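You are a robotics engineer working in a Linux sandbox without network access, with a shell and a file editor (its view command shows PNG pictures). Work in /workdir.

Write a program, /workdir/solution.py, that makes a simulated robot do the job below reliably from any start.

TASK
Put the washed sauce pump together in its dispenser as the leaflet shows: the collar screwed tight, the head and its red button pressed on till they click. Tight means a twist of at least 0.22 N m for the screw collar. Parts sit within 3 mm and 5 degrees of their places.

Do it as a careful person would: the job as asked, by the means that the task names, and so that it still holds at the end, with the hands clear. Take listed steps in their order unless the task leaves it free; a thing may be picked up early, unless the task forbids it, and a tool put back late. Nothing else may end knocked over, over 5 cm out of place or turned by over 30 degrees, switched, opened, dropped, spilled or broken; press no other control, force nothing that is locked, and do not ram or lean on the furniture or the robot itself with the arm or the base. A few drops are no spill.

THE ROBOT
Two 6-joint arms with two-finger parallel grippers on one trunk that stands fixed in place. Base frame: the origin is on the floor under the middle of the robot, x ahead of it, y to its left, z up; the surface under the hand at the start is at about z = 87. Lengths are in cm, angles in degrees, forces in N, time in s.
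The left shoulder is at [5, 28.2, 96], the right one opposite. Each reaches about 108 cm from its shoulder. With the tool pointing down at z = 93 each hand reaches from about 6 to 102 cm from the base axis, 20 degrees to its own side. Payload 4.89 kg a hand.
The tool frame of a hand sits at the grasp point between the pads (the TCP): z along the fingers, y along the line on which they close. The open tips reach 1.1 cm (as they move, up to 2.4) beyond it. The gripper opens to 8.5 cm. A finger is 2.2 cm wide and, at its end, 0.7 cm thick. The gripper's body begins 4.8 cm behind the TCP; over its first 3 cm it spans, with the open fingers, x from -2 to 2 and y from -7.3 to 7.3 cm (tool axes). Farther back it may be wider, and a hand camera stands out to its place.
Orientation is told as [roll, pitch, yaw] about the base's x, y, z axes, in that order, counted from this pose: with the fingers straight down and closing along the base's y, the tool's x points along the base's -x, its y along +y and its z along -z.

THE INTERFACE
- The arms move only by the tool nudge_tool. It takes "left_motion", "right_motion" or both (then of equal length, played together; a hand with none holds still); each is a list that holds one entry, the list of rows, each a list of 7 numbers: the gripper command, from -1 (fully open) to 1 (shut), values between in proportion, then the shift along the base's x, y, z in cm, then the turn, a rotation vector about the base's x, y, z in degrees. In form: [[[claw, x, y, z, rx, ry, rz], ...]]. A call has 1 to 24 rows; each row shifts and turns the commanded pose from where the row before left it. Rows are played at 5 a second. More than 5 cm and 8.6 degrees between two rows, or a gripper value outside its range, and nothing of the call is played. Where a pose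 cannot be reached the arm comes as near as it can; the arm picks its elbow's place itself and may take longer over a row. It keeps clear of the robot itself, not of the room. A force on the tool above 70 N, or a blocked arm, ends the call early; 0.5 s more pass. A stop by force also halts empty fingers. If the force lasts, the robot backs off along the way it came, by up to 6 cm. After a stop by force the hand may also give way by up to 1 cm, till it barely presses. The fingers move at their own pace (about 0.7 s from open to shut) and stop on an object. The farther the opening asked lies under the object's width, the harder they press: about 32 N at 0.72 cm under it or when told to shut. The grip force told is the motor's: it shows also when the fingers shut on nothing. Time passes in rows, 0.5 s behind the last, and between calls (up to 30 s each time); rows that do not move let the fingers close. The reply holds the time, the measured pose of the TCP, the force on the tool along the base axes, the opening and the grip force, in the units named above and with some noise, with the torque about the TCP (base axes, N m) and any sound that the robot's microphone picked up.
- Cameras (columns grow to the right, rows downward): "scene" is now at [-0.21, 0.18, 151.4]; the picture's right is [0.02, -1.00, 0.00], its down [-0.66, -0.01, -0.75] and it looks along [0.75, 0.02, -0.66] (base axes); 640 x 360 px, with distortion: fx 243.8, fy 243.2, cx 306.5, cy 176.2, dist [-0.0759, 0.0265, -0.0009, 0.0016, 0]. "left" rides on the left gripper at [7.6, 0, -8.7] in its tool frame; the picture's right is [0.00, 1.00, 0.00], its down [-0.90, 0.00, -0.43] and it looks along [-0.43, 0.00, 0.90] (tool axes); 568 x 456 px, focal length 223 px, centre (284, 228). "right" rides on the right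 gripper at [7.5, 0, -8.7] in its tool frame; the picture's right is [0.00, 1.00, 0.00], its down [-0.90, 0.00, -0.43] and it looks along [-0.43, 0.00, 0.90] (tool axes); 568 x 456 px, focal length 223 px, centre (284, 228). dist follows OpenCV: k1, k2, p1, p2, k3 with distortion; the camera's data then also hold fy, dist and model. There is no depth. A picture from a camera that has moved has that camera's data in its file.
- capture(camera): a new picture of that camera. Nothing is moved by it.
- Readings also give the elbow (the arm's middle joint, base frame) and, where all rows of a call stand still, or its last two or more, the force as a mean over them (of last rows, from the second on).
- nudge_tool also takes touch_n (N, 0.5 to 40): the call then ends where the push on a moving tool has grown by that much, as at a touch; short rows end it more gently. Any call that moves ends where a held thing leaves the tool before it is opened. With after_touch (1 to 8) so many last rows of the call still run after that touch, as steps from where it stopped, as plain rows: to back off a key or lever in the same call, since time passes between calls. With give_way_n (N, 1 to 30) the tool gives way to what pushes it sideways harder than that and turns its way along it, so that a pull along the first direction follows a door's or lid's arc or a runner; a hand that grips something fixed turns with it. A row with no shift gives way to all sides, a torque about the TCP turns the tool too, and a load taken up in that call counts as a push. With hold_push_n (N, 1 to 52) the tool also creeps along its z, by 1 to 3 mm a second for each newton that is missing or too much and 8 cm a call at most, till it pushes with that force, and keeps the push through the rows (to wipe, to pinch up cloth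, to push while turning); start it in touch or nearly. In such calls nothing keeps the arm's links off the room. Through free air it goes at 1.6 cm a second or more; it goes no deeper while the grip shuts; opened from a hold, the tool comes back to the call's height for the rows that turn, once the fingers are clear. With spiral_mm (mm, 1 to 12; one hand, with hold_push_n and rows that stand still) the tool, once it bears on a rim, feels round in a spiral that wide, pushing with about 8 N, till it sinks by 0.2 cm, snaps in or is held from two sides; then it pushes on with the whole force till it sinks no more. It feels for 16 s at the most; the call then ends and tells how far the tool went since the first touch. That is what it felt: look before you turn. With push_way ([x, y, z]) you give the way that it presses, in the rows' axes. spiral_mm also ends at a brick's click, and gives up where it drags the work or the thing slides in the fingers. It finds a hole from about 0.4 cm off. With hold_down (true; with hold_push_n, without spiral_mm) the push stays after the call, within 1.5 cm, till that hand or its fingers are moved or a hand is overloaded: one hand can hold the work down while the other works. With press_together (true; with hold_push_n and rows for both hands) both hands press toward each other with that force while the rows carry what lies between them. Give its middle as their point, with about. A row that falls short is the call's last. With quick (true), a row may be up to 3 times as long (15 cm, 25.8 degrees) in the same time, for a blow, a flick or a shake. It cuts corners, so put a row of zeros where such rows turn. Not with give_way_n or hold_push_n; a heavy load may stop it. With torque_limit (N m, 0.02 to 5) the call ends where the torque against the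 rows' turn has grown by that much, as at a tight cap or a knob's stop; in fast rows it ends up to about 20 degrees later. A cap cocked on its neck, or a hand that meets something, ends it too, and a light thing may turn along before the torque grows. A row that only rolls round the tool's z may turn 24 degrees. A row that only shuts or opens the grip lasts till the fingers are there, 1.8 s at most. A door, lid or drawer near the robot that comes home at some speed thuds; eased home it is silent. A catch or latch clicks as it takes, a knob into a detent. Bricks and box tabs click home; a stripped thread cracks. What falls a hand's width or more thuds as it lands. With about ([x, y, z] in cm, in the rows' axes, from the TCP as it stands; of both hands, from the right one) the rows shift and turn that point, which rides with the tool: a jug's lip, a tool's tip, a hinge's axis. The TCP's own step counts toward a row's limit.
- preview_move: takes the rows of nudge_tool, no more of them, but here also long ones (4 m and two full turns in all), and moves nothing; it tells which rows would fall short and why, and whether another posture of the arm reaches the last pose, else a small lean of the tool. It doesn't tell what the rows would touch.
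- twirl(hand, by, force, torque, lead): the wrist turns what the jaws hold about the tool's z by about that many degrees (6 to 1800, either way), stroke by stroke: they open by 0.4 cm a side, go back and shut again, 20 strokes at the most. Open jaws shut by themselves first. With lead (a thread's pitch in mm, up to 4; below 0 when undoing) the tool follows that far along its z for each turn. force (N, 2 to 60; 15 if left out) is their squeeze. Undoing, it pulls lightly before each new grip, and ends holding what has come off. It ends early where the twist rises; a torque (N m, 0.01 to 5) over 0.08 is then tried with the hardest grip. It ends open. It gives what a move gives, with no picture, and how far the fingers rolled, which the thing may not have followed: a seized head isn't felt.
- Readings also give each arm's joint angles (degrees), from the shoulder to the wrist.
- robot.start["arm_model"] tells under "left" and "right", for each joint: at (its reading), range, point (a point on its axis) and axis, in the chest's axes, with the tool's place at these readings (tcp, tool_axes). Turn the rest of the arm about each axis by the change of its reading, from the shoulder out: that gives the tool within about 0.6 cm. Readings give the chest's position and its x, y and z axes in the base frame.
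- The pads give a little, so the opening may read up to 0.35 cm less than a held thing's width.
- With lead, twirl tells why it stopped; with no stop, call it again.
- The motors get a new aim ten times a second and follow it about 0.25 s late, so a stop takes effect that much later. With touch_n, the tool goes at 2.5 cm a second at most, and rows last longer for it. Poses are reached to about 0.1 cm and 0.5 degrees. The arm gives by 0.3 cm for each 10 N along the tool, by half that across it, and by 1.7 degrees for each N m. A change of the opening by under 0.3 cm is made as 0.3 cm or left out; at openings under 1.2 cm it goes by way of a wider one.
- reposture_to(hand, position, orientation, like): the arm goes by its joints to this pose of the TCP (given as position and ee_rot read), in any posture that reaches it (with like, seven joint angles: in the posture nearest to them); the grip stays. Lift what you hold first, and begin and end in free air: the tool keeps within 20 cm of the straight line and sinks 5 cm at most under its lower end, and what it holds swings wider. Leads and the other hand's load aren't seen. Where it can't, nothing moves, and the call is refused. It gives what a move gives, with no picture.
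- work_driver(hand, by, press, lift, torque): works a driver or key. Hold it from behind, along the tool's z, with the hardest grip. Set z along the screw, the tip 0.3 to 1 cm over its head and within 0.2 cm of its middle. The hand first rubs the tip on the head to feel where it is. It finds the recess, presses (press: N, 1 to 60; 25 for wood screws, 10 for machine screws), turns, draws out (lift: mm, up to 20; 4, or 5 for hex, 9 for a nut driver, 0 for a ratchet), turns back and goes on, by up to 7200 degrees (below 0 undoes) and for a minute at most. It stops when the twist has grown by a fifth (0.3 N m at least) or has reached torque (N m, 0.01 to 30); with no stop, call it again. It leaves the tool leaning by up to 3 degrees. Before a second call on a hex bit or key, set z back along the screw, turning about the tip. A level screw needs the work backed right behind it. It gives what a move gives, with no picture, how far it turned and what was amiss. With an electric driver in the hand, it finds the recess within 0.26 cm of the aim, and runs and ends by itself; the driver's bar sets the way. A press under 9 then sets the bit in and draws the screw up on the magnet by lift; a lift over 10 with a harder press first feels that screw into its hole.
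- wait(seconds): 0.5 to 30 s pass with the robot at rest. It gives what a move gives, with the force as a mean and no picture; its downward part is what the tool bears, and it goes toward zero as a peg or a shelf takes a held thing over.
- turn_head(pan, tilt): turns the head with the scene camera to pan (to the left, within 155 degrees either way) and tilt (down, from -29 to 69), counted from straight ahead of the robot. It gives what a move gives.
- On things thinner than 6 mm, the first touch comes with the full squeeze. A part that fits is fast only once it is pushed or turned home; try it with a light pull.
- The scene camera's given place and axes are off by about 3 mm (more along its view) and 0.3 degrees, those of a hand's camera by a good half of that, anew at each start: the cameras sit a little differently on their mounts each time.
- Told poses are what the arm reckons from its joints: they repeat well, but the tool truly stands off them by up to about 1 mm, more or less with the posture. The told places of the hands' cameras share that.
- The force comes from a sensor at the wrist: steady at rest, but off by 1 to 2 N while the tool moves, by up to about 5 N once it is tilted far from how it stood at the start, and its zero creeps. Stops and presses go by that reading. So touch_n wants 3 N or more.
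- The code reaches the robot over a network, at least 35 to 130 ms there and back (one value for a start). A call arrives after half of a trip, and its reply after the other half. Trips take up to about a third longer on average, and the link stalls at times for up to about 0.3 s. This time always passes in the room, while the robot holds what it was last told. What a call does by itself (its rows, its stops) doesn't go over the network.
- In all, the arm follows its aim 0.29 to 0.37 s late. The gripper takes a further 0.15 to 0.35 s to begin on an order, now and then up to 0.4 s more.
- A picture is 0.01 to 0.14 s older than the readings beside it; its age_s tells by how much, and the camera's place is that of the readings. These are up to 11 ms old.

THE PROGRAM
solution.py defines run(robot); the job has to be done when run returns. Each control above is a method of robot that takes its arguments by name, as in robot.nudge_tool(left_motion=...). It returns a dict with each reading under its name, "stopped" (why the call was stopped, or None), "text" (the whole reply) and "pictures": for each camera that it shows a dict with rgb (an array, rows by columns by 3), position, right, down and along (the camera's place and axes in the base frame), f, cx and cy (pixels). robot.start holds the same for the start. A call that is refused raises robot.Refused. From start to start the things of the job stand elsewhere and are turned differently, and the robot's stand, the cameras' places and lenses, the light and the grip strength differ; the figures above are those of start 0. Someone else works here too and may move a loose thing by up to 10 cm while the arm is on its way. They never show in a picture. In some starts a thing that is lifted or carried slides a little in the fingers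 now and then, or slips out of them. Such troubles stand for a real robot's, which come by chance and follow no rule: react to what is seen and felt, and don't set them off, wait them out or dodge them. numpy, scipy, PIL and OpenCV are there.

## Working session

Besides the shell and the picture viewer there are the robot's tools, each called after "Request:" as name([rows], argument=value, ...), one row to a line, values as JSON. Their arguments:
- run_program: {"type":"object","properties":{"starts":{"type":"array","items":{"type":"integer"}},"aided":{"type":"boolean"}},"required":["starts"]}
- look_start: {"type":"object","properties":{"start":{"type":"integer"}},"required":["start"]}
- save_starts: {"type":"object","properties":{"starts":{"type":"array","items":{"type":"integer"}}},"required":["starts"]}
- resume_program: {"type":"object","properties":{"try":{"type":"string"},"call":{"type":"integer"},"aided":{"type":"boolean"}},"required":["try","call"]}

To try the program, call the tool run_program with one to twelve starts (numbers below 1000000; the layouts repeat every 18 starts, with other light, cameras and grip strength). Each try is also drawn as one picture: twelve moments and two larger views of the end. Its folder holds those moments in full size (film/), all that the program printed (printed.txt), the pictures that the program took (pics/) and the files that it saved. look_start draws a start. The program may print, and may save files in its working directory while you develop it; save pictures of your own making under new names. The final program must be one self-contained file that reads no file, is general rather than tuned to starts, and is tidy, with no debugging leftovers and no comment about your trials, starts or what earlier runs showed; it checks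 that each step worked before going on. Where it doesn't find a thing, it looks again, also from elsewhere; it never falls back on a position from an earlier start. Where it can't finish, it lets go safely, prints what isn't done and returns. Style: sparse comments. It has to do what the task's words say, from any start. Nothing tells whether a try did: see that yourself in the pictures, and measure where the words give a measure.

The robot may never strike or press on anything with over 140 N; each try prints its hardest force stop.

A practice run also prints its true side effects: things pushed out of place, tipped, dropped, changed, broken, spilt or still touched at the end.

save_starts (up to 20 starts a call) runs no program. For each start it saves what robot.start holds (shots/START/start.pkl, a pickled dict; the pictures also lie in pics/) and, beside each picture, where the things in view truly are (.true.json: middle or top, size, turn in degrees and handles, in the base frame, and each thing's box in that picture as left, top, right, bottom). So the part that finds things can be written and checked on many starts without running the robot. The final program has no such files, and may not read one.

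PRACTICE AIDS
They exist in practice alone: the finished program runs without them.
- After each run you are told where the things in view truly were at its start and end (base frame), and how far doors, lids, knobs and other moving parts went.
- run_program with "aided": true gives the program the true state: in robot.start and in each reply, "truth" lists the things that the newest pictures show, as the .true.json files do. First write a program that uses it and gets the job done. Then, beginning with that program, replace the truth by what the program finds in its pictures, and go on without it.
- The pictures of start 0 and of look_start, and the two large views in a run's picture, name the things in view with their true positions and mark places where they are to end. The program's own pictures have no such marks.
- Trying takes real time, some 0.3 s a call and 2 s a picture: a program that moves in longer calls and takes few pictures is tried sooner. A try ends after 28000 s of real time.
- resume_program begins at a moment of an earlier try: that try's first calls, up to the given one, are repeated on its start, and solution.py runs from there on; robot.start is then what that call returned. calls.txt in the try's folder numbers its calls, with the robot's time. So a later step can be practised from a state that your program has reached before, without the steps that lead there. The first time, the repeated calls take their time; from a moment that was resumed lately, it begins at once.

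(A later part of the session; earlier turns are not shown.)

```bash
cd /workdir/src; cat c_vision.py e_scene.py
```

```text
# ---------------------------------------------------------------- seeing

RAY_STEPS = np.concatenate([np.geomspace(0.12, 1.7, 14), np.arange(2, 7, 0.3), np.geomspace(7, 17, 8)])
HUES = {'red': (358, 14, 0.5), 'orange': (29, 10, 0.6), 'yellow': (48, 9, 0.55), 'green': (135, 25, 0.5),
        'teal': (196, 12, 0.3), 'blue': (218, 14, 0.55)}


class View:
    """A picture from a hand's camera."""

    def __init__(self, picture, hand):
        self.hand, self.tool, self.width = hand, hand.pose, hand.width
        self.told = Pose(picture['position'], np.array([picture['right'], picture['down'], picture['along']]).T)
        self.focal, self.centre = picture['f'], np.array([picture['cx'], picture['cy']]) - 0.5
        image = cv2.GaussianBlur(picture['rgb'].astype(np.float32) / 255, (0, 0), 0.6)
        pixels = image[::4, ::4].reshape(-1, 3)
        high = pixels.max(1)
        grey = pixels[(high > 0.25) & (high < 0.95) & (pixels.min(1) > 0.75 * high)]
        cast = np.median(grey / grey.mean(1, keepdims=True), 0) if len(grey) > 200 else np.ones(3)
        self.image = (image / cast).astype(np.float32)
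        self.free = self.beside_gripper()
        self.masks = {}

    @property
    def camera(self):
        return self.told @ self.hand.mount

    def project(self, points):
        local = self.camera.local(points)
        return self.centre + self.focal * local[..., :2] / np.maximum(local[..., 2:], 0.5)

    def beside_gripper(self):
        free = np.zeros(self.image.shape[:2], np.uint8)
        free[2:370, 2:-2] = 1
        balls = gripper_balls(self.width)
        for side in (-1, 1):
            own = balls[side * balls[:, 1] > 0]
            for group in (own[own[:, 3] == 0], own[own[:, 3] > 0]):
                points = group[:, None, :3] + (group[:, None, 3:] + 0.12) * np.concatenate([np.eye(3), -np.eye(3)])
                pixels = self.project(self.tool @ points.reshape(-1, 3))
                cv2.fillConvexPoly(free, cv2.convexHull(np.round(pixels).astype(np.int32)), 0)
        return free.astype(np.float32)

    def sample(self, image, pixels):
        return lookup(image, pixels[..., 0], pixels[..., 1])

    def sees(self, points, things=(), anywhere=False):
        """Whether points are in sight; with anywhere, only the things count and not the gripper or the picture's frame."""
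        local = self.tool.local(points)
        gripped = (np.abs(local[..., 1]) < self.width / 2 + 0.05) & (norm(local) < 6) & (local[..., 2] > -3)
        seen = anywhere | gripped | (self.sample(self.free, self.project(points)) > 0.99)
        rays = unit(self.camera.p - points)
        for thing in things:
            offset = thing.middle - points
            near = seen & (norm(offset - np.maximum(dot(offset, rays), 0)[..., None] * rays) < thing.shape.radius)
            if near.any():
                seen[near] = thing.distance(points[near][:, None] + rays[near][:, None] * RAY_STEPS[:, None]).min(1) > -0.03
        return seen

    def mask(self, colour):
        """How much each pixel looks like a colour, from 0 to 1."""
        if colour not in self.masks:
            hue, chroma, value = cv2.split(cv2.cvtColor(self.image, cv2.COLOR_RGB2HSV))
            if colour in HUES:
                middle, span, least = HUES[colour]
                mask = (ramp(np.abs(wrap(hue - middle)), span + 4, span - 2) * ramp(chroma, least - 0.15, least + 0.05)
                        * ramp(value, 0.06, 0.14))
            elif colour == 'white':
                mask = ramp(chroma, 0.3, 0.15) * ramp(value, 0.2, 0.4)
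            elif colour == 'black':
                mask = ramp(chroma * value, 0.09, 0.05) * ramp(value, 0.44, 0.28)
            else:
                mask = self.steel()
            self.masks[colour] = mask.astype(np.float32)
        return self.masks[colour]

    def median(self, size, shrink=1):
        small = (np.clip(self.image[::shrink, ::shrink], 0, 1) * 255).astype(np.uint8)
        return cv2.resize(cv2.medianBlur(small, size), self.image.shape[1::-1]).astype(np.float32) / 255

    def steel(self):
        """Bare steel is grey and glints finely, or is a grey island in the board's blue."""
        def morph(image, operation, size):
            return cv2.morphologyEx(image, operation, cv2.getStructuringElement(cv2.MORPH_ELLIPSE, (size, size)))
        smooth = cv2.GaussianBlur(self.image, (0, 0), 0.7)
        blue = (smooth[..., 2] - smooth[..., 0]) / (smooth.max(2) + 0.03)
        local = self.median(9).mean(2)
        glints = ramp(np.abs(self.image.mean(2) - local) / (local + 0.25), 0.035, 0.09) * ramp(np.abs(blue), 0.36, 0.22)
        speckle = np.sqrt(np.abs(cv2.cornerMinEigenVal(self.image.mean(2), 5))) / (local + 0.25)
        glints *= ramp(speckle, 0.012, 0.03)
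        around = cv2.resize(morph(morph(blue[::2, ::2], cv2.MORPH_OPEN, 3), cv2.MORPH_CLOSE, 27), blue.shape[::-1])
        island = ramp(np.minimum(around, 0.4) - np.abs(blue), 0.06, 0.2)
        mask = morph(morph(np.maximum(glints, island), cv2.MORPH_CLOSE, 7), cv2.MORPH_OPEN, 5)
        return cv2.GaussianBlur(mask, (0, 0), 1)

    def evidence(self, colour):
        """Where a small thing of this colour may be."""
        if colour not in ('white', 'black'):
            return self.mask(colour)
        if 'standing out' not in self.masks:
            self.masks['standing out'] = ramp(norm(self.image - self.median(33, 3)), 0.05, 0.16)
        return self.mask(colour) * self.masks['standing out']

    def beside(self, things):
        """The pixels that show neither the gripper nor these things."""
        free = self.free.copy()
        for thing in things:
            for solid, pose in thing.shape.pieces:
                points = thing.pose @ pose @ solid.samples[:, 0]
                points = points[self.camera.local(points)[:, 2] > 2]
                if len(points):
                    hull = cv2.convexHull(np.round(self.project(points)).astype(np.int32))
                    cv2.polylines(cv2.fillConvexPoly(free, hull, 0), [hull], True, 0, 4)
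        return free


class Edges:
    """The edges that a thing shows in a view: points and outward normals in its own frame."""

    def __init__(self, thing, view, others=(), most=400, anywhere=False):
        shape = thing.shape
        points, first, second, tangents = shape.samples.transpose(1, 0, 2)
        rays = thing.pose.local(view.camera.p) - points
        facing, crease = dot(first, rays) > 0, tangents.any(1)
        rim = facing != (dot(second, rays) > 0)
        chosen = np.flatnonzero(rim | (crease & facing))
        chosen = chosen[::1 + len(chosen) // most]
        outward = unit(first + second)[chosen]
        seen = view.sees(thing.pose @ (points[chosen] + 0.03 * outward), [thing, *others], anywhere)
        chosen, outward = chosen[seen], outward[seen]
        rays = unit(rays[chosen])
        normals = np.where(crease[chosen, None], np.cross(tangents[chosen], rays), outward - rays * dot(outward, rays)[:, None])
        self.points, self.colours = points[chosen], shape.colours[chosen]
        self.normals = unit(normals * np.sign(dot(normals, outward))[:, None])
        behind = (self.points + 0.12 * self.normals)[:, None] - rays[:, None] * RAY_STEPS[:31, None]
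        self.outer = rim[chosen] & (shape.distance(behind) > 0).all(1)
        self.view, self.image = view, view.image
        if 'steel' in shape.colours:
            self.image = 0.2 * view.mask('steel')[..., None]
            self.points, self.colours, self.normals, self.outer = (
                values[self.outer] for values in (self.points, self.colours, self.normals, self.outer))

    def placed(self, pose):
        """The points, their pixels, the edges' normals in the picture and how a shift moves the edges, in pixels."""
        points, camera = pose @ self.points, self.view.camera
        pixels = self.view.project(points)
        normals = self.normals @ pose.R.T
        flat = (normals @ camera.R)[:, :2]
        gain = self.view.focal / np.maximum(norm(flat) * ((points - camera.p) @ camera.z), 0.1)
        return points, pixels, unit(flat), normals * gain[:, None]

    def strength(self, pixels, normals, offsets):
        """The contrast across the edges at offsets from them, and how well the colours there suit."""
        view, across = self.view, normals[:, None]
        along = across[..., ::-1] * [1, -1]
        at = pixels[..., None, :] + offsets[:, None] * across
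        corners = [view.sample(self.image, at + 0.7 * (a * across + b * along)) for a in (1, -1) for b in (1, -1)]
        step = norm(corners[0] + corners[1] - corners[2] - corners[3]) / 2
        skew = norm(corners[0] - corners[1] + corners[2] - corners[3]) / 2
        suits = np.clip(1.2 - skew / (step + 0.005), 0, 1)
        for colour in set(self.colours) - {''}:
            own = self.colours == colour
            inside, outside = (view.sample(view.mask(colour), (at + side * across)[..., own, :, :]) for side in (-1.5, 1.5))
            outer = self.outer[own, None]
            shut_out = np.where(outer, 1 - outside * (0.4 if colour in ('white', 'black') else 1), np.maximum(outside, 0.3))
            suits[..., own, :] *= 0.05 + 0.95 * inside * shut_out
        return step, suits

    def measure(self, pose, scale):
        """How far the picture's edges lie from the model's, with weights."""
        points, pixels, normals, gains = self.placed(pose)
        offsets = np.arange(-np.ceil(4 * scale) - 2, np.ceil(4 * scale) + 3) * 0.5
        step, suits = self.strength(pixels, normals, offsets)
        before, middle, after = step[:, :-2], step[:, 1:-1], step[:, 2:]
        peak = (middle >= before) & (middle > after)
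        found = offsets[1:-1] + 0.25 * (before - after) / np.minimum(before - 2 * middle + after, -1e-6) * peak
        worth = peak * suits[:, 1:-1] * ramp(middle, 0.008, 0.06) * middle ** 0.2 * np.exp(-0.5 * (found / scale) ** 2)
        best = np.arange(len(points)), worth.argmax(1)
        return points, gains, found[best], worth[best] * np.where(self.outer, 1, 0.6)


FREE = (1, 1, 1, 20, 20, 20)
UPRIGHT = (1, 1, 0.003, 0.01, 0.01, 20)
LEVEL = (1, 1, 0.003, 0.01, 0.01, 0.01)


def refine(things, spreads, views, others=(), scales=(3, 2, 1.4, 1, 0.8, 0.8), hands=(), axes=np.eye(3)):
    """Fits the things' poses, and the given hands' camera mounts, to the edges in the views.

    A spread tells how far a pose may be off: three lengths and three angles, along the axes."""
    spread = np.concatenate([*spreads, *[(0.2, 0.2, 0.2, 0.25, 0.25, 0.25)] * len(hands)])
    state = np.concatenate([np.zeros(6 * len(things)), *[(*hand.mount.p, *turn_vector(hand.mount.R)) for hand in hands]])

    def slopes_of(points, gains, centre, frame):
        return np.hstack([gains @ frame, np.radians(np.cross(points - centre, gains) @ frame)])
    for index, scale in enumerate(scales):
        if index % 2 == 0:
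            edges = [(k, Edges(thing, view, [*others, *things[:k], *things[k + 1:]]))
                     for k, thing in enumerate(things) for view in views]
        system, pull = np.diag(spread ** -2.0), -state / spread ** 2
        for k, edge in edges:
            if len(edge.points) < 5:
                continue
            points, gains, misses, weights = edge.measure(things[k].pose, scale)
            slopes = np.zeros((len(points), len(state)))
            slopes[:, 6 * k:6 * k + 6] = slopes_of(points, gains, things[k].middle, axes)
            if edge.view.hand in hands:
                camera, column = edge.view.camera, 6 * (len(things) + hands.index(edge.view.hand))
                slopes[:, column:column + 6] = -slopes_of(points, gains, camera.p, camera.R)
            weighted = slopes.T * weights * 4
            # Blur may swell or shrink a whole outline a little, which must not be taken for distance.
            swell = weighted @ edge.outer / (4 * weights @ edge.outer + 0.3 ** -2)
            weighted -= np.outer(swell, 4 * weights * edge.outer)
            system += weighted @ slopes
            pull += weighted @ misses
        change = np.linalg.solve(system, pull)
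        state += change
        for thing, step in zip(things, change.reshape(-1, 6)):
            thing.pose = thing.pose.turned(turn(axes @ step[3:], 1), thing.middle).shifted(axes @ step[:3])
        for hand, total in zip(hands, state.reshape(-1, 6)[len(things):]):
            hand.mount = Pose(total[:3], turn(total[3:], 1))


def match(thing, views, others=(), scale=1.0):
    """How well the views show the thing's edges where they should be, from 0 to 1."""
    total, count = 0.0, 15.0
    for view in views:
        edge = Edges(thing, view, others)
        if len(edge.points):
            total += np.minimum(1.5 * edge.measure(thing.pose, scale)[3], np.where(edge.outer, 1, 0.6)).sum()
            count += np.where(edge.outer, 1, 0.6).sum()
    return total / count


def sweep(thing, views, reach, step, yaws=(0,)):
    """The level shift and turn, on a grid, at which a thing's outline shows best, and how well."""
    grid = step * np.arange(-round(reach / step), round(reach / step) + 1)
    shifts = np.array([(x, y, 0) for x in grid for y in grid])
    scores = np.zeros((len(yaws), len(shifts)))
    for view in views:
        edge = Edges(thing, view, most=150, anywhere=True)
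        for (score, yaw), colour in itertools.product(zip(scores, yaws), set(edge.colours[edge.outer])):
            own, pose = edge.outer & (edge.colours == colour), thing.pose.turned(turn(Z, yaw), thing.middle)
            points, normals = pose @ edge.points[own], edge.normals[own] @ pose.R.T
            inner, outer = (view.project(points + shifts[:, None] + side * step * normals) for side in (-0.7, 0.7))
            image = view.evidence(colour) if colour else view.image
            contrast = view.sample(image, inner) - view.sample(image, outer)
            if not colour:
                contrast = ramp(norm(contrast), 0, 0.15)
            score += (contrast * view.sample(view.free, inner) * view.sample(view.free, outer)).sum(1) / edge.outer.sum()
    yaw, shift = np.unravel_index(scores.argmax(), scores.shape)
    return thing.pose.turned(turn(Z, yaws[yaw]), thing.middle).shifted(shifts[shift]), scores.max() / len(views)


def vote(colour, size, points, views, others):
    """Of a grid of points 0.25 cm apart, those where the views agree on a spot of this colour and radius."""
    total, seen = np.zeros((2, *points.shape[:2]), np.float32)
    for view in views:
        pixels, free = view.project(points), view.beside(others)
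        total += view.sample(view.evidence(colour) * free, pixels)
        seen += view.sample(free, pixels)
    share = (total / (seen + 1)) ** 2
    spots = cv2.GaussianBlur(share, (0, 0), 2 * size) - 0.7 * cv2.GaussianBlur(share, (0, 0), 6 * size)
    peaks = (spots == ndimage.maximum_filter(spots, 9)) & (spots > 0.02)
    return list(zip(points[peaks], spots[peaks]))


# ---------------------------------------------------------------- knowing where things are

# For the search: a part's colour, the radius of its spot and the heights of that spot over what it lies on.
SPOTS = {'gasket': ('green', 3.2, [0.9]), 'bush': ('orange', 1.5, [1.2]), 'ring': ('yellow', 1.2, [0.8]),
         'button': ('red', 1.4, [0.8]), 'plunger': ('blue', 1.0, [1.1]), 'collar': ('black', 2.5, [3.2]),
         'barrel': ('white', 1.6, [1.8, 8.6]), 'head': ('white', 1.6, [1.5]), 'spring': ('steel', 1.1, [1.2, 3.6]),
         'ball': ('steel', 0.8, [0.8])}
TWO_ENDED = ('ring', 'spring')


def enough(name):
    """The match above which a part counts as seen."""
    return {'ball': 0.15, 'spring': 0.2}.get(name, 0.33)


def attitudes(name):
    """The ways in which a part may stand or lie, roughly: for each, its turns about the vertical."""
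    rolls = {'ball': (0,), 'ring': (0, 40, 90), 'spring': (0, 90), 'barrel': (0, 180, 85), 'plunger': (0, 93),
             'head': (0, 30, -30, 90, -90, 160, -160)}.get(name, (0, 180, 45, 90, 135))
    return [[turn(Z, yaw) @ turn(X, roll) for yaw in range(0, 360 if roll % 180 or name == 'head' else 1, 30)] for roll in rolls]


def find_spout(head, views, others):
    """Turns the head about its own axis to where the views show its spout."""
    body, spout = Thing(Shape(head.shape.pieces[0]), head.pose), Shape(*head.shape.pieces[1:])
    if match(body, views, others) > 0.2:
        head.pose = max((head.pose @ Pose(R=turn(Z, angle)) for angle in range(0, 360, 6)),
                        key=lambda pose: match(Thing(spout, pose), views[:3], [body, *others], scale=3))
        refine([head], [FREE], views, others)


class Scene:
    def __init__(self):
        self.board = Thing(BOARD, Pose([62, 0, BOARD_TOP]))
        self.dispenser = Thing(DISPENSER, self.board.pose)
        self.sheet = Thing(SHEET, Pose())
        self.loose, self.fitted = {}, {}
        self.clues = {}  # where a missing part was last
        self.misses = []  # where the fingers shut on nothing

    def things(self, *but):
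        fixed = [Thing(shape, self.board.pose) for shape in SOCKETS + KEEP_OUT] + [Thing(LEAFLET, self.sheet.pose)]
        return fixed + [thing for thing in (self.board, self.dispenser, *self.fitted.values(), *self.loose.values())
                        if all(thing is not other for other in but)]

    def screens(self, *but):
        """The things that may hide others."""
        return [thing for thing in self.things(*but) if thing.shape not in KEEP_OUT]

    def pump(self):
        return [self.dispenser, *self.fitted.values()]

    def ground(self, points):
        """The height of what lies under some points."""
        on_board = self.board.distance(points * [1, 1, 0] + (BOARD_TOP - 0.4) * Z) < 0
        on_dispenser = norm((points - self.dispenser.pose.p)[..., :2]) < 5.0
        return np.where(on_dispenser, BOARD_TOP + 9.7, np.where(on_board, BOARD_TOP, COUNTER))

    def rested(self, shape, pose):
        points = pose @ shape.skin
        return pose.shifted(Z * (self.ground(points) - points[:, 2]).max())

    def find_board(self, views):
        self.board.pose = sweep(self.board, views, 24, 1.2, np.arange(-20, 21, 4))[0]
        refine([self.board], [UPRIGHT], views, scales=(6, 4, 3, 2, 1.4, 1))
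        self.dispenser.pose = self.board.pose
        self.sheet.pose = self.board.pose @ Pose([20, 10, COUNTER - BOARD_TOP])
        return match(self.board, views) > 0.2

    def find_fixtures(self, views):
        self.sheet.pose = sweep(self.sheet, views, 5, 0.5, np.arange(-10, 11, 2))[0]
        refine([self.sheet], [UPRIGHT], views, scales=(3, 2, 1.4, 1))
        self.track_dispenser(views)

    def track_dispenser(self, views):
        """Refits the dispenser to the views; what is fitted to it goes along."""
        def fitted_from(pose):
            stack = [Thing(part.shape, part.pose.shifted(pose.p - self.dispenser.pose.p)) for part in self.fitted.values()]
            found = Thing(DISPENSER, pose)
            refine([found], [LEVEL], views, stack)
            return found.pose, match(found, views, stack)
        pose, score = fitted_from(self.dispenser.pose)
        if score < 0.35:
            pose, score = max((pose, score), fitted_from(sweep(self.dispenser, views, 12, 0.4)[0]), key=lambda fit: fit[1])
        if score < 0.25:
            raise Trouble('the dispenser is not to be seen')
        for part in self.fitted.values():
            part.pose = part.pose.shifted(pose.p - self.dispenser.pose.p)
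        self.dispenser.pose = pose

    def bore_holds(self, name, view):
        """From above, the empty bore ends in black; the ball is lighter and has a dark ring round it, which the spring hides."""
        grid = np.arange(-0.3, 0.31, 0.06)
        centres = self.fitted['barrel'].pose @ [0, 0, 9.8] + [(x, y, -8.6) for x in grid for y in grid]
        middle, ring, beyond, wall = (view.sample(view.image.mean(2), view.project(centres[:, None] + radius * heading(np.arange(0, 360, 10))))
                                      for radius in (0.35, 1.0, 1.25, 1.6))
        if name == 'ball':
            return np.median(middle) > 0.18 * np.median(wall)
        return np.percentile(beyond / (ring + 1e-3), 25, axis=1).max() < 2.15

    def label_bearing(self, views):
        """Which way the dispenser's red label faces; if that is square to the board, the board's edges tell it more finely."""
        angles = np.arange(0, 360, 0.5)
        outward = heading(angles)[:, None]
        points = self.dispenser.pose.p + 5.3 * outward + np.arange(1.5, 8, 0.1)[:, None] * Z
        total, weights = np.zeros((2, *points.shape[:2]))
        for view in views:
            weight = ramp(dot(unit(view.camera.p - points), outward), 0.25, 1) ** 2
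            weight *= view.sample(view.beside(self.loose.values()), view.project(points))
            total, weights = total + weight * view.sample(view.mask('red'), view.project(points)), weights + weight
        red = ndimage.uniform_filter1d(total / (weights + 1e-3), 8, axis=1).max(1)
        stretches, count = ndimage.label(ndimage.grey_closing(red, 30) > 0.4)
        if count:
            label = angles[stretches == 1 + np.bincount(stretches)[1:].argmax()]
            if np.ptp(label) > 35:
                square = bearing(-self.board.pose.x)
                return square if abs(wrap(label.mean() - square)) < 6 else label.mean()
        return None

    def calibrate(self, views, hands):
        """Fits the cameras' mounts to the things that stand flat at a known height."""
        flat = [part for name, part in self.loose.items() if SPOTS[name][0] != 'steel' and name != 'button' and part.pose.tilt < 0.5
                and abs(self.rested(part.shape, part.pose).p[2] - part.pose.p[2]) < 0.02]
        others = self.screens(self.board, self.dispenser, *flat)
        refine([self.dispenser, self.board, *flat], [LEVEL] + [UPRIGHT] * (1 + len(flat)), views, others, hands=hands)

    def fit(self, name, pose, views):
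        """A part fitted to the views from a guess, and how well it matches them."""
        part, others = Thing(SHAPES[name], pose), self.screens(self.loose.get(name))
        others = [thing for thing in others if thing.distance(part.middle[None])[0] < 12]
        refine([part], [FREE], views, others)
        if name == 'head':
            find_spout(part, views, others)
        if name == 'ball' or (name in TWO_ENDED and part.pose.tilt > 90):
            part.pose = part.pose.turned(part.pose.R.T if name == 'ball' else turn(part.pose.x, 180), part.middle)
        score = match(part, views, others)
        if min(part.pose.tilt, 180 - part.pose.tilt) < (12 if name == 'spring' else 4.5):
            level = Thing(part.shape, part.pose.turned(swing(part.pose.z, np.sign(part.pose.z[2]) * Z), part.middle))
            rested = self.rested(part.shape, level.pose)
            resting = abs(rested.p[2] - level.pose.p[2]) < (0.45 if name in ('spring', 'ball') else 0.22)
            level.pose = rested if resting else level.pose
            refine([level], [UPRIGHT if resting else (1, 1, 1, 0.01, 0.01, 20)], views, others, (1.4, 1, 0.8))
            part, score = level, max(score, match(level, views, others))
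        if SPOTS[name][0] == 'steel' and clearance(others, part.middle[None])[0] < 0.45:
            return part, 0.0
        afloat = abs(clearance(others, part.pose @ part.shape.skin).min())
        return part, score * (1 - 0.6 * ramp(afloat, 0.25, 1.0))

    def track(self, name, views):
        """Refits a loose part, either way up, to close views; it is forgotten if they do not show it."""
        part = self.loose[name]
        fits = [self.fit(name, part.pose, views)]
        if name in ('gasket', 'bush', 'collar', 'head', 'button'):
            fits.append(self.fit(name, part.pose.turned(turn(part.pose.x, 180), part.middle), views))
        found, score = max(fits, key=lambda fit: fit[1] + 0.02 * fit[0].pose.z[2])
        if score < enough(name):
            return self.lose(name, part.middle)
        self.loose[name] = found
        return True

    def lose(self, name, near):
        self.loose.pop(name, None)
        self.clues[name] = near

    def spots(self, name, views, around, reach):
        """Places that look like a part, each with its strength, the strongest first."""
        colour, size, heights = SPOTS[name]
        spans = np.arange(-reach, reach, 0.25), np.arange(-reach, reach, 0.25)
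        if around is None:
            around, spans = self.board.pose.p, (np.arange(-24, 27, 0.25), np.arange(-46, 46, 0.25))
        points = around + np.dstack(np.meshgrid(*spans, [0.0]))
        known = [Thing(LEAFLET, self.sheet.pose)]
        if colour not in HUES:
            known += [self.dispenser, *self.fitted.values(), *(part for other, part in self.loose.items() if other != name)]
        found = []
        for height in heights:
            points[..., 2] = self.ground(points) + height
            found += vote(colour, size, points, views, known)
        barred = [thing for thing in self.things() if thing.shape in (LEAFLET, *KEEP_OUT)]
        return [(spot, strength) for spot, strength in sorted(found, key=lambda found: -found[1])[:30]
                if clearance(barred, spot[None])[0] > 0][:8]

    def search(self, name, views, around=None, reach=0.0):
        """Looks for a part all over the work place, or near a point."""
        shape, others = SHAPES[name], self.screens(self.loose.get(name))
        anchor = 1.2 * Z if name in ('head', 'plunger') else shape.middle
        yaws = (-10, 0, 10) if shape.radius > 4 else (0,)
        best, most, spots = None, enough(name), self.spots(name, views, around, reach)
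        for spot, strength in spots:
            if most > 0.55 or (most > 0.35 and strength < 0.6 * spots[0][1]):
                break
            near = sorted([view for view in views if view.sees(spot[None] + Z, others)[0]],
                          key=lambda view: norm(view.camera.p - spot))[:6]
            if len(near) < 2:
                continue
            guesses = [max((sweep(Thing(shape, self.rested(shape, Pose(spot - R @ anchor, R))), near[:4],
                                  min(1.8, 0.5 * shape.radius), 0.3, yaws) for R in turns), key=lambda guess: guess[1])
                       for turns in attitudes(name)]
            for pose, outline in guesses:
                if outline < 0.7 * max(guess[1] for guess in guesses) and pose is not guesses[0][0]:
                    continue
                part, score = self.fit(name, pose, near)
                score *= 1 - 0.1 * ramp(part.pose.tilt, 0, 180)
                if score > most and sum(norm(part.middle - miss) < 1 for miss in self.misses) < 2:
                    best, most = part, score
        if best:
            self.loose[name] = best
            self.clues.pop(name, None)
        return best is not None
```

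```bash
cd /workdir/src; cat f_plan.py x_cfg.py x_dev.py x_fault.py x_truth.py; cd ..; cat build.sh dev.sh ed.py lg.py sl.sh vt.py; ls
```

```text
# ---------------------------------------------------------------- choosing a grasp

@dataclass(frozen=True)
class Grip:
    """A stretch of a part's axis where the jaws may take it, how deep they should, and how far off the axis."""
    low: float
    high: float
    width: float
    depth: float
    squeeze: float = 0.8
    offset: float = 0.0


GRIPS = {'gasket': [Grip(0.4, 0.8, 1.25, 0.33, squeeze=0.4, offset=1.575)],
         'barrel': [Grip(8.8, 9.8, 3.3, 0.85), Grip(6.2, 8.2, 2.8, 1.2)],
         'ball': [Grip(0.8, 0.8, 1.6, 0.5, squeeze=0.45)],
         'spring': [Grip(3.1, 4.5, 2.1, 1.3, squeeze=0.5)],
         'plunger': [Grip(7.0, 9.2, 1.2, 2.0)],
         'bush': [Grip(0.8, 1.8, 3.2, 0.85)],
         'collar': [Grip(2.0, 4.5, 5.5, 1.7)],
         'ring': [Grip(0.0, 1.2, 2.5, 0.9)],
         'head': [Grip(0.0, 2.42, 3.4, 1.8, squeeze=3.4)],
         'button': [Grip(0.0, 1.1, 3.0, 0.8, squeeze=3.0)]}
SPINS = Pose(R=np.array([turn(Z, angle) for angle in range(0, 360, 15)]))
STANDOFF, RELEASE = 4.5, 0.9


@dataclass
class Plan:
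    cost: float
    hand: Hand
    grip: Grip
    opening: float
    hold: Pose  # the tool in the part's frame
    goal: Pose  # where the part is let go
    final: bool


@functools.cache
def holds(name):
    """Ways to hold a part, as cost, grip and the tool's pose in the part's frame, cheapest first."""
    found = []
    for grip, lean in itertools.product(GRIPS[name], range(-170, 190, 10)):
        R = turn(Y, lean) @ DOWN
        line = np.linspace(grip.low, grip.high, 15)[:, None] * Z
        anchor = line[7] + (line[-1] - line[7]) * np.cos(np.radians(lean))
        for depth, shift in itertools.product({0.33, (0.33 + grip.depth) / 2, grip.depth}, (0, 0.45, -0.45, 0.8, -0.8)):
            tip = Pose(anchor + R @ [shift, grip.offset, depth], R)
            x, _, z = tip.local(line).T
            firm = min(np.minimum(-z, 2 * (1.1 - np.abs(x))).max(), grip.depth)
            if firm > 0.3 and not (shift and grip.offset):
                found.append((1.5 * (1 - firm / grip.depth) + 0.5 * abs(shift) + abs(lean) / 1000, grip, tip.backed(tip_reach(grip.width))))
    return sorted(found, key=lambda hold: hold[0])


def strain(hand, tools, widths, things, aside, limit):
    """What it costs to bring a hand to each of a row of poses from some way aside; endless if it cannot be done."""
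    lean, slack = 180 - tools.tilt, np.minimum(hand.slack(tools), hand.slack(tools.shifted(aside)))
    cost = lean / 30 + 0.5 * ramp(slack, 4, 0) + np.abs(hand.roll(tools)) / 600
    cost[(lean > 62) | (slack < 0.3)] = np.inf
    for width, shift, least, good in ((widths[0], 0, 0.07, 0.07), (widths[1], 0, 0.07, 0.07), (widths[1], 0.5 * Z, 0.07, 0.55),
                                      (widths[1], aside / 2, 0.2, 0.6), (widths[1], aside, 0.3, 0.6)):
        live = np.flatnonzero(cost < limit)
        if len(live):
            fingers, body = hand.room(tools.shifted(shift)[live], things, width)
            cost[live] += np.where((fingers < least) | (body < 0.4), np.inf, 2.5 * np.maximum(good - fingers, 0) + 0.2 * ramp(body, 2, 0.4))
    return np.where(cost < limit, cost, np.inf)


def fingers_clear(grip, holds_, part, opening):
    """Whether the gripper, at a row of poses in the part's frame, touches the part with its pads alone."""
    def gaps(width):
        balls = gripper_balls(round(width, 2))
        return (part.distance(holds_ @ balls[:, :3]) - balls[:, 3]).min(1)
    return (gaps(grip.width) > -0.12) & (gaps(opening) > 0.15)


def plan_grasp(hand, name, part, things, destination, limit):
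    """The best way for a hand to take a part so that it can bring it to a destination, or None.

    The destination gives, for a hand, a grip, a hold and a cost limit, the cost and the pose to let the part go at."""
    best, shape = None, part.shape
    level = part.pose.R.T @ np.cross(Z, part.pose.z)
    spins = SPINS @ Pose(R=turn(Z, bearing(level) - 90 if name != 'head' and part.pose.tilt > 1 else 0))
    for cost, grip, hold in holds(name):
        if cost >= limit:
            break
        spun = spins @ hold
        tools = part.pose @ spun
        if (180 - tools.tilt).min() / 30 + cost >= limit:
            continue
        if name != 'head':
            end, goal = destination(hand, grip, hold, limit - cost)
        for gap, tight in ((0.4, 0),) if grip.offset else ((1.0, 0), (0.6, 0.25), (0.35, 0.7)):
            spent, opening = cost + tight + (0 if name == 'head' else end), grip.width + 2 * gap
            if spent >= limit:
                break
            costs = spent + strain(hand, tools, (grip.width, opening), things, -STANDOFF * tools.z, limit - spent)
            costs[~fingers_clear(grip, spun, shape, opening)] = np.inf
            for index in np.argsort(costs):
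                total = costs[index]
                if total >= limit:
                    break
                if name == 'head':
                    end, goal = destination(hand, grip, spun[index], limit - total)
                    total += end
                if total < limit:
                    turned = goal if name == 'head' else goal @ spins[index].inverse()
                    best, limit = Plan(total, hand, grip, opening, spun[index], turned, False), total - 0.03
    return best
SEED = 1
P_DROP = {'*': 0.6, 'ball': 0.0}
P_SKEW = 0.0
P_PRESS = 0.6


import sys, traceback
np.set_printoptions(precision=2, suppress=True, linewidth=220)
LOG = open('log.txt', 'w')
BRIEF = []


def log(*a):
    print(*a, file=LOG, flush=True)


def brief(*a):
    log(*a)
    print(*a)


def rel(name):
    if name not in TRUTH or 'dispenser' not in TRUTH:
        return ''
    t = TRUTH[name]
    return f"true {np.subtract(t['centre'], [*TRUTH['dispenser']['centre'][:2], 0])} tilt {t['tilt']} yaw {t['yaw']}"


class Spy:
    def __init__(self, robot):
        self.robot, self.start, self.shots, self.calls, self.Refused = robot, robot.start, [], 0, robot.Refused
        self.seen = []
        note_truth(robot.start)

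    def __getattr__(self, name):
        def call(**kw):
            r = getattr(self.robot, name)(**kw)
            self.calls += 1
            note_truth(r)
            self.seen = [NAMES.get(t['name'], t['name']) for t in r.get('truth', [])]
            if name == 'nudge_tool':
                side = 'left' if 'left_motion' in kw else 'right'
                stack = [f.name for f in traceback.extract_stack()[:-1] if f.name not in ('run', 'insist', 'play', 'follow', 'slide', 'travel', 'wrapped', '<module>')]
                extra = [l[:160] for l in r['text'].split('\n') if any(w in l for w in ('heard', 'leant', 'reach', 'blocked', 'spiral', 'since the first'))]
                stop = r['stopped'] and ('TOUCH' if 'as much as was asked' in r['stopped'] else r['stopped'][:130])
                log(f"      {self.calls} t{r['time_s']:.0f} {'>'.join(stack[-2:])} {side[0]} {np.array(r[side + '_position'])} {np.array(r[side + '_ee_rot']).round()} w {r[side + '_gripper_width']} "
                    f"F {np.array(r[side + '_contact_force'])} Tz {r[side + '_torque'][2]}", stop or '', extra or '')
            return r
        return call


def after(cls, name):
    def deco(f):
        old = getattr(cls, name)
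        def wrapped(self, *a, **k):
            r = old(self, *a, **k)
            f(r, self, *a, **k)
            return r
        setattr(cls, name, wrapped)
    return deco


def err(name, part):
    return f"err {part.middle - TRUTH[name]['centre']} tilt {part.pose.tilt:.1f}/{TRUTH[name]['tilt']}" if name in TRUTH and part else ''


@after(Scene, 'search')
def _(r, sc, name, views, around=None, reach=0):
    p = sc.loose.get(name)
    log('  search', name, around, r, p and p.middle, p and round(match(p, views, sc.screens(p)), 2), err(name, p))


@after(Scene, 'track')
def _(r, sc, name, views):
    p = sc.loose.get(name)
    log('  track', name, r, p and p.middle, p and round(match(p, views, sc.screens(p)), 2), err(name, p))


@after(Scene, 'label_bearing')
def _(r, sc, views):
    log('  label', r, 'board', bearing(sc.board.pose.x))


@after(Scene, 'track_dispenser')
def _(r, sc, views):
    log('  dispenser', sc.dispenser.pose.p, sc.dispenser.pose.p[:2] - TRUTH['dispenser']['centre'][:2] if 'dispenser' in TRUTH else '')


@after(Job, 'plan')
def _(p, job, name, first=None):
    tool = job.scene.loose[name].pose @ p.hold
    log(f'  plan {name} {p.hand.side} cost {p.cost:.2f} final {p.final} lean {180 - tool.tilt:.0f}/{180 - (p.goal @ p.hold).tilt:.0f} open {p.opening:.2f} hold {p.hold.p}')


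@after(Job, 'sits')
def _(r, job, name, *a, **k):
    p = job.scene.fitted.get(name) or job.scene.loose.get(name)
    log('  sits', name, r, p and f'{p.pose.p - job.seat(name).p} tilt {p.pose.tilt:.1f} yaw {bearing(p.pose.x):.1f}', '|', rel(name))


class DevJob(Job):
    def look(self, hand):
        r = self.robot.capture(camera=hand.side)
        pic = dict(r['pictures'][hand.side])
        view = View(pic, hand)
        pic['png'] = cv2.imencode('.png', pic.pop('rgb'))[1]
        self.robot.shots.append(dict(tag=getattr(self, 'now', ''), call=self.robot.calls, side=hand.side, pic=pic, p=hand.pose.p, R=hand.pose.R, width=hand.width,
                                     why=[f.name for f in traceback.extract_stack()[:-1] if f.name not in ('wrapped', 'circle')][-1], seen=self.robot.seen,
                                     truth=dict(TRUTH), mount=(hand.mount.p, hand.mount.R), load=hand.load and (hand.load.pose.p, hand.load.pose.R),
                                     dispenser=self.scene.dispenser.pose.p, fitted={n: (t.pose.p, t.pose.R) for n, t in self.scene.fitted.items()}))
        return view

    def see_load(self, hand, name):
        before = Thing(hand.load.shape, hand.pose @ hand.load.pose)
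        view = super().see_load(hand, name)
        part = Thing(hand.load.shape, hand.pose @ hand.load.pose)
        log(f'  load {name} m {match(before, [view]):.2f}>{match(part, [view]):.2f} before {err(name, before)} after {err(name, part)} w {hand.width}',
            f'disp {match(self.scene.dispenser, [view], [*self.scene.fitted.values(), part]):.2f}')
        if name in TRUTH and (norm(before.middle - TRUTH[name]['centre']) > 0.3 or (name != 'ball' and 4 < abs(before.pose.tilt - TRUTH[name]['tilt']) < 170)):
            log(f'SLID {name} call {self.robot.calls} before {err(name, before)} after {err(name, part)}')
        return view

    def insist(self, step, name):
        self.now = name
        log(f'== {step.__name__} {name} call {self.robot.calls}')
        self.save()
        return super().insist(step, name)

    def recover(self, name):
        log('  RECOVER', name, sys.exc_info()[1] or '', self.robot.calls)
        print(f'  (call {self.robot.calls})')
        self.save()
        super().recover(name)

    def save(self):
        sc = self.scene
        pp = lambda t: (np.array(t.p), np.array(t.R))
        pickle.dump(dict(mount=[pp(h.mount) for h in self.hands], fix=[pp(t.pose) for t in (sc.board, sc.dispenser, sc.sheet)],
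                         loose={n: pp(t.pose) for n, t in sc.loose.items()}, fitted={n: pp(t.pose) for n, t in sc.fitted.items()}),
                    open(f'state{self.robot.calls:03d}.pkl', 'wb'))


_trouble_init = Trouble.__init__


def trouble_init(self, *a):
    log('  TROUBLE', *a)
    _trouble_init(self, *a)


Trouble.__init__ = trouble_init


def run(robot):
    spy = Spy(robot)
    try:
        DevJob(spy).run()
    finally:
        pickle.dump(spy.shots, open('dev.pkl', 'wb'))


class FaultJob(DevJob):
    def __init__(self, robot):
        super().__init__(robot)
        self.rng = np.random.default_rng([SEED, int(abs(robot.start['left_position'][0]) * 1000 + abs(robot.start['right_position'][1]) * 77)])
        self.drops = {n for n in SEATS if self.rng.random() < P_DROP.get(n, P_DROP['*'])}
        self.skews = {n for n in SEATS if self.rng.random() < P_SKEW and n != 'ball'}
        self.no_press = self.rng.random() < P_PRESS
        self.yaw_off = self.rng.choice([-1, 1]) * self.rng.uniform(5, 15) * (self.rng.random() < P_PRESS)
        log('FAULTS', self.drops, self.skews, self.no_press, self.yaw_off)

    def travel(self, hand, pose):
        if hand.load and self.now in self.drops:
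            self.drops.discard(self.now)
            poses = hand.route(pose, self.scene.things())
            k = int(self.rng.integers(0, min(len(poses), 20)))
            poses = poses[:k + 3]
            claw = lambda w: float(np.clip(1 - 2 * w / OPEN, -1, 1))
            rows = [[claw(hand.opening if i < k else hand.width + 0.8), *map(float, b.p - a.p), *map(float, turn_vector(b.R @ a.R.T))]
                    for i, (a, b) in enumerate(zip([hand.pose] + poses, poses))]
            rows.append([claw(hand.width + 0.8)] + [0.0] * 6)
            hand.read(self.robot.nudge_tool(**{hand.side + '_motion': [rows]}))
            brief('DROP', self.now, 'call', self.robot.calls, (hand.pose.p - self.scene.dispenser.pose.p).round())
            hand.grip(hand.opening)
        super().travel(hand, pose)

    def line_up(self, hand, name):
        entry, goal = super().line_up(hand, name)
        if name in self.skews:
            self.skews.discard(name)
            off = self.rng.uniform(0.25, 0.45) * heading(self.rng.uniform(0, 360))
            log('SKEW', name, off)
            hand.load.pose = hand.load.pose.shifted(off @ hand.pose.R)
        if name == 'head' and self.yaw_off:
            entry, goal = [p @ Pose(R=turn(Z, self.yaw_off)) for p in (entry, goal)]
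        return entry, goal

    def press_held(self, hand, goal):
        if not self.no_press:
            super().press_held(hand, goal)


DevJob = FaultJob


import pickle
NAMES = {'neck gasket': 'gasket', 'pump barrel': 'barrel', 'valve ball': 'ball', 'return spring': 'spring', 'pump plunger': 'plunger',
         'guide bush': 'bush', 'screw collar': 'collar', 'portion ring': 'ring', 'pump head': 'head', 'push button': 'button',
         'sauce dispenser': 'dispenser'}
TRUTH = {}


def note_truth(reply):
    for t in reply.get('truth', []):
        TRUTH[NAMES.get(t['name'], t['name'])] = t


def true_thing(name, t=None):
    t = t or TRUTH[name]
    shape = DISPENSER if name == 'dispenser' else SHAPES[name]
    R = turn(Z, t['yaw']) @ turn(X, t['tilt'])
    return Thing(shape, Pose(np.array(t['centre']) - R @ shape.middle, R))
#!/bin/bash
cd /workdir/src; cat "$@" > ../solution.py; python3 -m py_compile ../solution.py
#!/bin/bash
cd /workdir; ./build.sh a_geometry.py b_parts.py c_vision.py d_motion.py e_scene.py f_plan.py g_job.py x_truth.py x_dev.py "$@"
def sub(f,a,b):
    f='/workdir/src/'+f; s=open(f).read(); assert s.count(a)==1,(f,s.count(a),a); open(f,'w').write(s.replace(a,b))
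def swap(f,start,end,new):
    f='/workdir/src/'+f; s=open(f).read(); assert s.count(start)==1,(f,start); i=s.index(start); j=s.index(end,i+len(start)) if end else len(s)
    open(f,'w').write(s[:i]+new+s[j:])
import sys,glob,re
import numpy as np
for d in sorted(sum([glob.glob(f'/workdir/runs/{a}*') for a in sys.argv[1:]],[])):
    try: L=open(d+'/log.txt').read().splitlines()
    except FileNotFoundError: continue
    now='';F={};snap=[];tz=0;tr=[];sp=[];steps=[];lab=''
    for l in L:
        if l.startswith('=='): now=l.split()[2]; continue
        m=re.search(r'F \[(.*?)\] Tz (\S+)',l)
        if m:
            f=np.linalg.norm([float(x) for x in m[1].split()]); 
            if 'press' not in l: F[now]=max(F.get(now,0),f)
            if 'screw' in l: tz=max(tz,float(m[2]))
            if 'heard' in l: snap.append(now[:4]+':'+l.split()[2].split('>')[-1]+':'+re.search(r"heard: ([^']*)",l)[1][:12])
            if 'spiral' in l or 'since the first' in l: sp.append(now)
            if ' aim' in l or '>aim' in l: steps.append('aim')
        if 'TROUBLE' in l: tr.append(now+':'+l[10:50])
        if 'label' in l and 'board' in l: lab=l.split()[1]
    print(d.split('/')[-1],'Tz',tz,'lab',lab,'F>6',{k:round(v) for k,v in F.items() if v>6},snap,'spiral' if sp else '',sp or '',set(steps) or '',tr or '')
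#!/bin/bash
# sl.sh run from to : log between call numbers, without the circling moves
python3 - "$@" <<'P'
import sys,re,glob
L=open(glob.glob(f'/workdir/runs/{sys.argv[1]}*/log.txt')[0]).read().splitlines(); a,b=int(sys.argv[2]),int(sys.argv[3]); n=0
for l in L:
    m=re.match(r'      (\d+) t',l)
    if m: n=int(m[1])
    if a<=n<=b and 'circle>go' not in l and 'let_go>grip' not in l and 'RECOVER' not in l: print(re.sub(' +',' ',l).replace('; the commanded pose is now the measured one','')[:190])
P
import sys,time,pickle,glob
src=''.join(open(f'/workdir/src/{f}').read() for f in ('a_geometry.py','b_parts.py','c_vision.py','d_motion.py','e_scene.py','f_plan.py','g_job.py','x_truth.py'))
exec(compile(src,'src','exec'))
DEBUG=False
from ds import load,grid,out
np.set_printoptions(precision=2,suppress=True,linewidth=170)
STARTS=[0,1,2,5,6,7,11,12,13,14,15,17]
class H:
    def __init__(s,side): s.side=side; s.mount=Pose()
def views(s,cal=True):
    S=load(s); hands={k:H(k) for k in('left','right')}; V=[]
    if cal:
        try:
            for k,m in pickle.load(open(f'/workdir/v/mount{s}.pkl','rb')).items(): hands[k].mount=Pose(*m)
        except FileNotFoundError: pass
    for x in S:
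        h=hands[x['side']]; h.pose=Pose(x['p'],x['R']); h.width=x['width']
        v=View(x['pic'],h); v.tag=x['tag']; v.truth=x['truth']; v.rgb=x['pic']['rgb']; V.append(v)
    return V,list(hands.values())
def crop(v,things,centre,half,sc=6,others=(),dots=True):
    c=np.round(v.project(centre)).astype(int)
    M=np.array([[sc,0,(half-c[0])*sc+(sc-1)/2],[0,sc,(half-c[1])*sc+(sc-1)/2]],float)
    im=cv2.warpAffine(v.rgb,M,(2*half*sc,2*half*sc),flags=cv2.INTER_CUBIC)
    for t in things if dots else ():
        e=Edges(t,v,[o for o in list(things)+list(others) if o is not t],most=2000)
        for p,o in zip(v.project(t.pose@e.points),e.outer):
            q=M@[*p,1]; cv2.circle(im,(int(round(q[0])),int(round(q[1]))),1,(255,0,255) if o else (0,255,255),-1)
    return im[::-1,::-1]
def scene(s):
    V,hands=views(s,False); D=pickle.load(open(f'/workdir/v/scene{s}.pkl','rb')); sc=Scene()
    for h in hands: h.mount=Pose(*D['mount'][h.side])
    for t,p in zip((sc.board,sc.dispenser,sc.sheet),D['fix']): t.pose=Pose(*p)
    sc.loose={n:Thing(SHAPES[n],Pose(*p)) for n,p in D['loose'].items()}
    return V,hands,sc
def dev(folder):
    S=pickle.load(open(glob.glob(f'/workdir/runs/{folder}*/dev.pkl')[0],'rb')); hands={k:H(k) for k in('left','right')}; V=[]
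    for x in S:
        h=hands[x['side']]; h.pose=Pose(x['p'],x['R']); h.width=x['width']; h.mount=Pose(*x['mount'])
        x['pic']['rgb']=cv2.imdecode(x['pic']['png'],1)
        v=View(x['pic'],h); v.tag=x['tag']; v.truth=x['truth']; v.rgb=x['pic']['rgb']; v.x=x; V.append(v)
    return V,list(hands.values())
def state(folder,hands,call=None):
    fs=sorted(glob.glob(f'/workdir/runs/{folder}*/state*.pkl'))
    f=fs[0] if call is None else [f for f in fs if int(f[-7:-4])<=call][-1]
    D=pickle.load(open(f,'rb')); sc=Scene()
    for h,m in zip(hands,D['mount']): h.mount=Pose(*m)
    for t,p in zip((sc.board,sc.dispenser,sc.sheet),D['fix']): t.pose=Pose(*p)
    sc.loose={n:Thing(SHAPES[n],Pose(*p)) for n,p in D['loose'].items()}
    sc.fitted={n:Thing(SHAPES[n],Pose(*p)) for n,p in D['fitted'].items()}
    return sc
def mkview(x):
    h=H(x['side']); h.pose=Pose(x['p'],x['R']); h.width=x['width']; h.mount=Pose(*x['mount'])
    pic=dict(x['pic']); pic['rgb']=cv2.imdecode(pic['png'],1)
    v=View(pic,h); v.tag=x['tag']; v.truth=x['truth']; v.rgb=pic['rgb']; v.x=x; return v
__pycache__
build.sh
cal.py
cal2.py
dev.sh
ds.py
ed.py
exp_common.py
hough.py
lg.py
lib0.py
lib1.py
mk_loads.py
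mont.py
pics
rect.py
runs
shots
sl.sh
solution.py
src
start0
t1.py
t10.py
t11.py
t12.py
t13.py
t14.py
t15.py
t16.py
t17.py
t2.py
t3.py
t4.py
t5.py
t6.py
t7.py
t8.py
t9.py
tab.py
tab2.py
tab3.py
tab4.py
tab5.py
v
vt.py
```

View /workdir/start0/pics/000_scene.png

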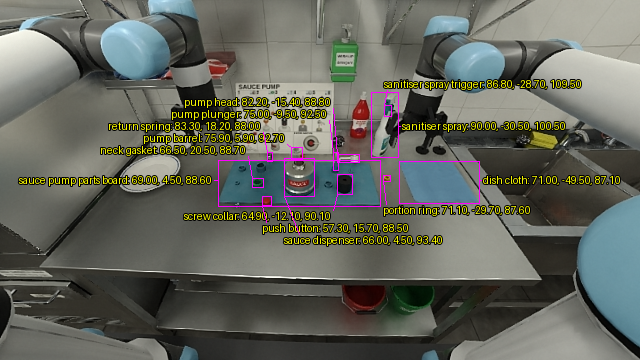

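```bash
cd /workdir; python3 lg.py 022 | cut -c1-900; ls runs/022_start100 runs/022_start100/film
```

```text
022_start100 Tz 0.47 lab  F>6 {} ['ball:grip:thud', 'spri:go:thud', 'bush:go:thud', 'coll:go:thud', 'ring:go:thud, thud']    ['spring:it slipped out of the fingers', 'bush:it slipped out of the fingers', 'collar:it slipped out of the fingers', 'ring:it slipped out of the fingers', 'ring:the fingers met something on the way dow', 'ring:the fingers met something on the way dow', 'ring:the fingers met something on the way dow', 'ring:the fingers met something on the way dow', 'ring:the fingers met something on the way dow', 'ring:the fingers met something on the way dow', 'ring:the fingers met something on the way dow', 'ring:the fingers met something on the way dow']
022_start101 Tz 0.48 lab 179.95646243803571 F>6 {'head': 9} ['barr:go:thud', 'bush:go:thud', 'head:go:thud', 'head:grip:thud', 'head:grip:thud']    ['barrel:it slipped out of the fingers', 'plunger:it slipped out of the fingers', 'bush:it slipped out of the fingers', 'ring:the fingers did not close on it', 'ring:it is no longer where it was seen', 'head:it slipped out of the fingers', 'head:it is no longer where it was seen', 'head:it is no longer where it was seen', 'head:it is no longer where it was seen']
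022_start102 Tz 0 lab  F>6 {} ['ball:grip:thud', 'spri:go:thud']    ['barrel:it slipped out of the fingers', 'spring:it slipped out of the fingers', 'spring:it slipped out of the fingers', 'spring:no grasp reaches it', 'spring:no grasp reaches it', 'spring:no grasp reaches it', 'spring:no grasp reaches it', 'spring:no grasp reaches it', 'spring:no grasp reaches it', 'spring:no grasp reaches it']
022_start103 Tz 0.5 lab -179.9159775833445 F>6 {} ['ball:grip:thud', 'spri:go:thud', 'ring:go:thud, thud', 'head:go:thud', 'head:press_held:snap', 'butt:go:thud', 'butt:grip:thud, thud']    ['gasket:it slipped out of the fingers', 'barrel:it slipped out of the fingers', 'spring:it slipped out of the fingers', 'bush:it slipped out of the fingers', 'bush:it sits badly in the fingers', 'collar:it slipped out of the fingers', 'ring:it slipped out of the fingers', 'head:it slipped out of the fingers', 'button:it slipped out of the fingers', 'button:it is not to be seen', 'button:it is not to be seen', 'button:it is not to be seen', 'button:it is not to be seen', 'button:it is not to be seen', 'button:it is not to be seen', 'button:it is not to be seen', 'button:it is not to be seen']
022_start104 Tz 0.51 lab -179.90168476407163 F>6 {} ['ring:go:thud, thud', 'head:grip:thud', 'head:grip:thud']    ['gasket:it slipped out of the fingers', 'ring:it slipped out of the fingers', 'head:it is not to be seen', 'head:it is not to be seen', 'head:it is not to be seen', 'head:it is not to be seen', 'head:it is not to be seen', 'head:it is not to be seen']
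022_start105 Tz 0.37 lab 179.9503678427689 F>6 {} ['ball:grip:thud', 'bush:go:thud', 'ring:go:thud', 'head:go:thud', 'head:press_held:snap', 'butt:press_held:snap']    ['gasket:it slipped out of the fingers', 'plunger:it slipped out of the fingers', 'bush:it slipped out of the fingers', 'ring:it slipped out of the fingers', 'head:it slipped out of the fingers', 'button:it slipped out of the fingers']
runs/022_start100:
calls.txt
dev.pkl
film
film.png
log.txt
pics
printed.txt
solution.py
state026.pkl
state059.pkl
state085.pkl
state104.pkl
state117.pkl
state150.pkl
state184.pkl
state198.pkl
state245.pkl
state266.pkl
state302.pkl
state340.pkl
state353.pkl
state379.pkl
state392.pkl
state404.pkl
state416.pkl
state428.pkl
state440.pkl
state452.pkl

runs/022_start100/film:
00_0s.png
01_48s.png
02_98s.png
03_147s.png
04_193s.png
05_277s.png
06_350s.png
07_491s.png
08_610s.png
09_839s.png
10_985s.png
11_1108s.png
```

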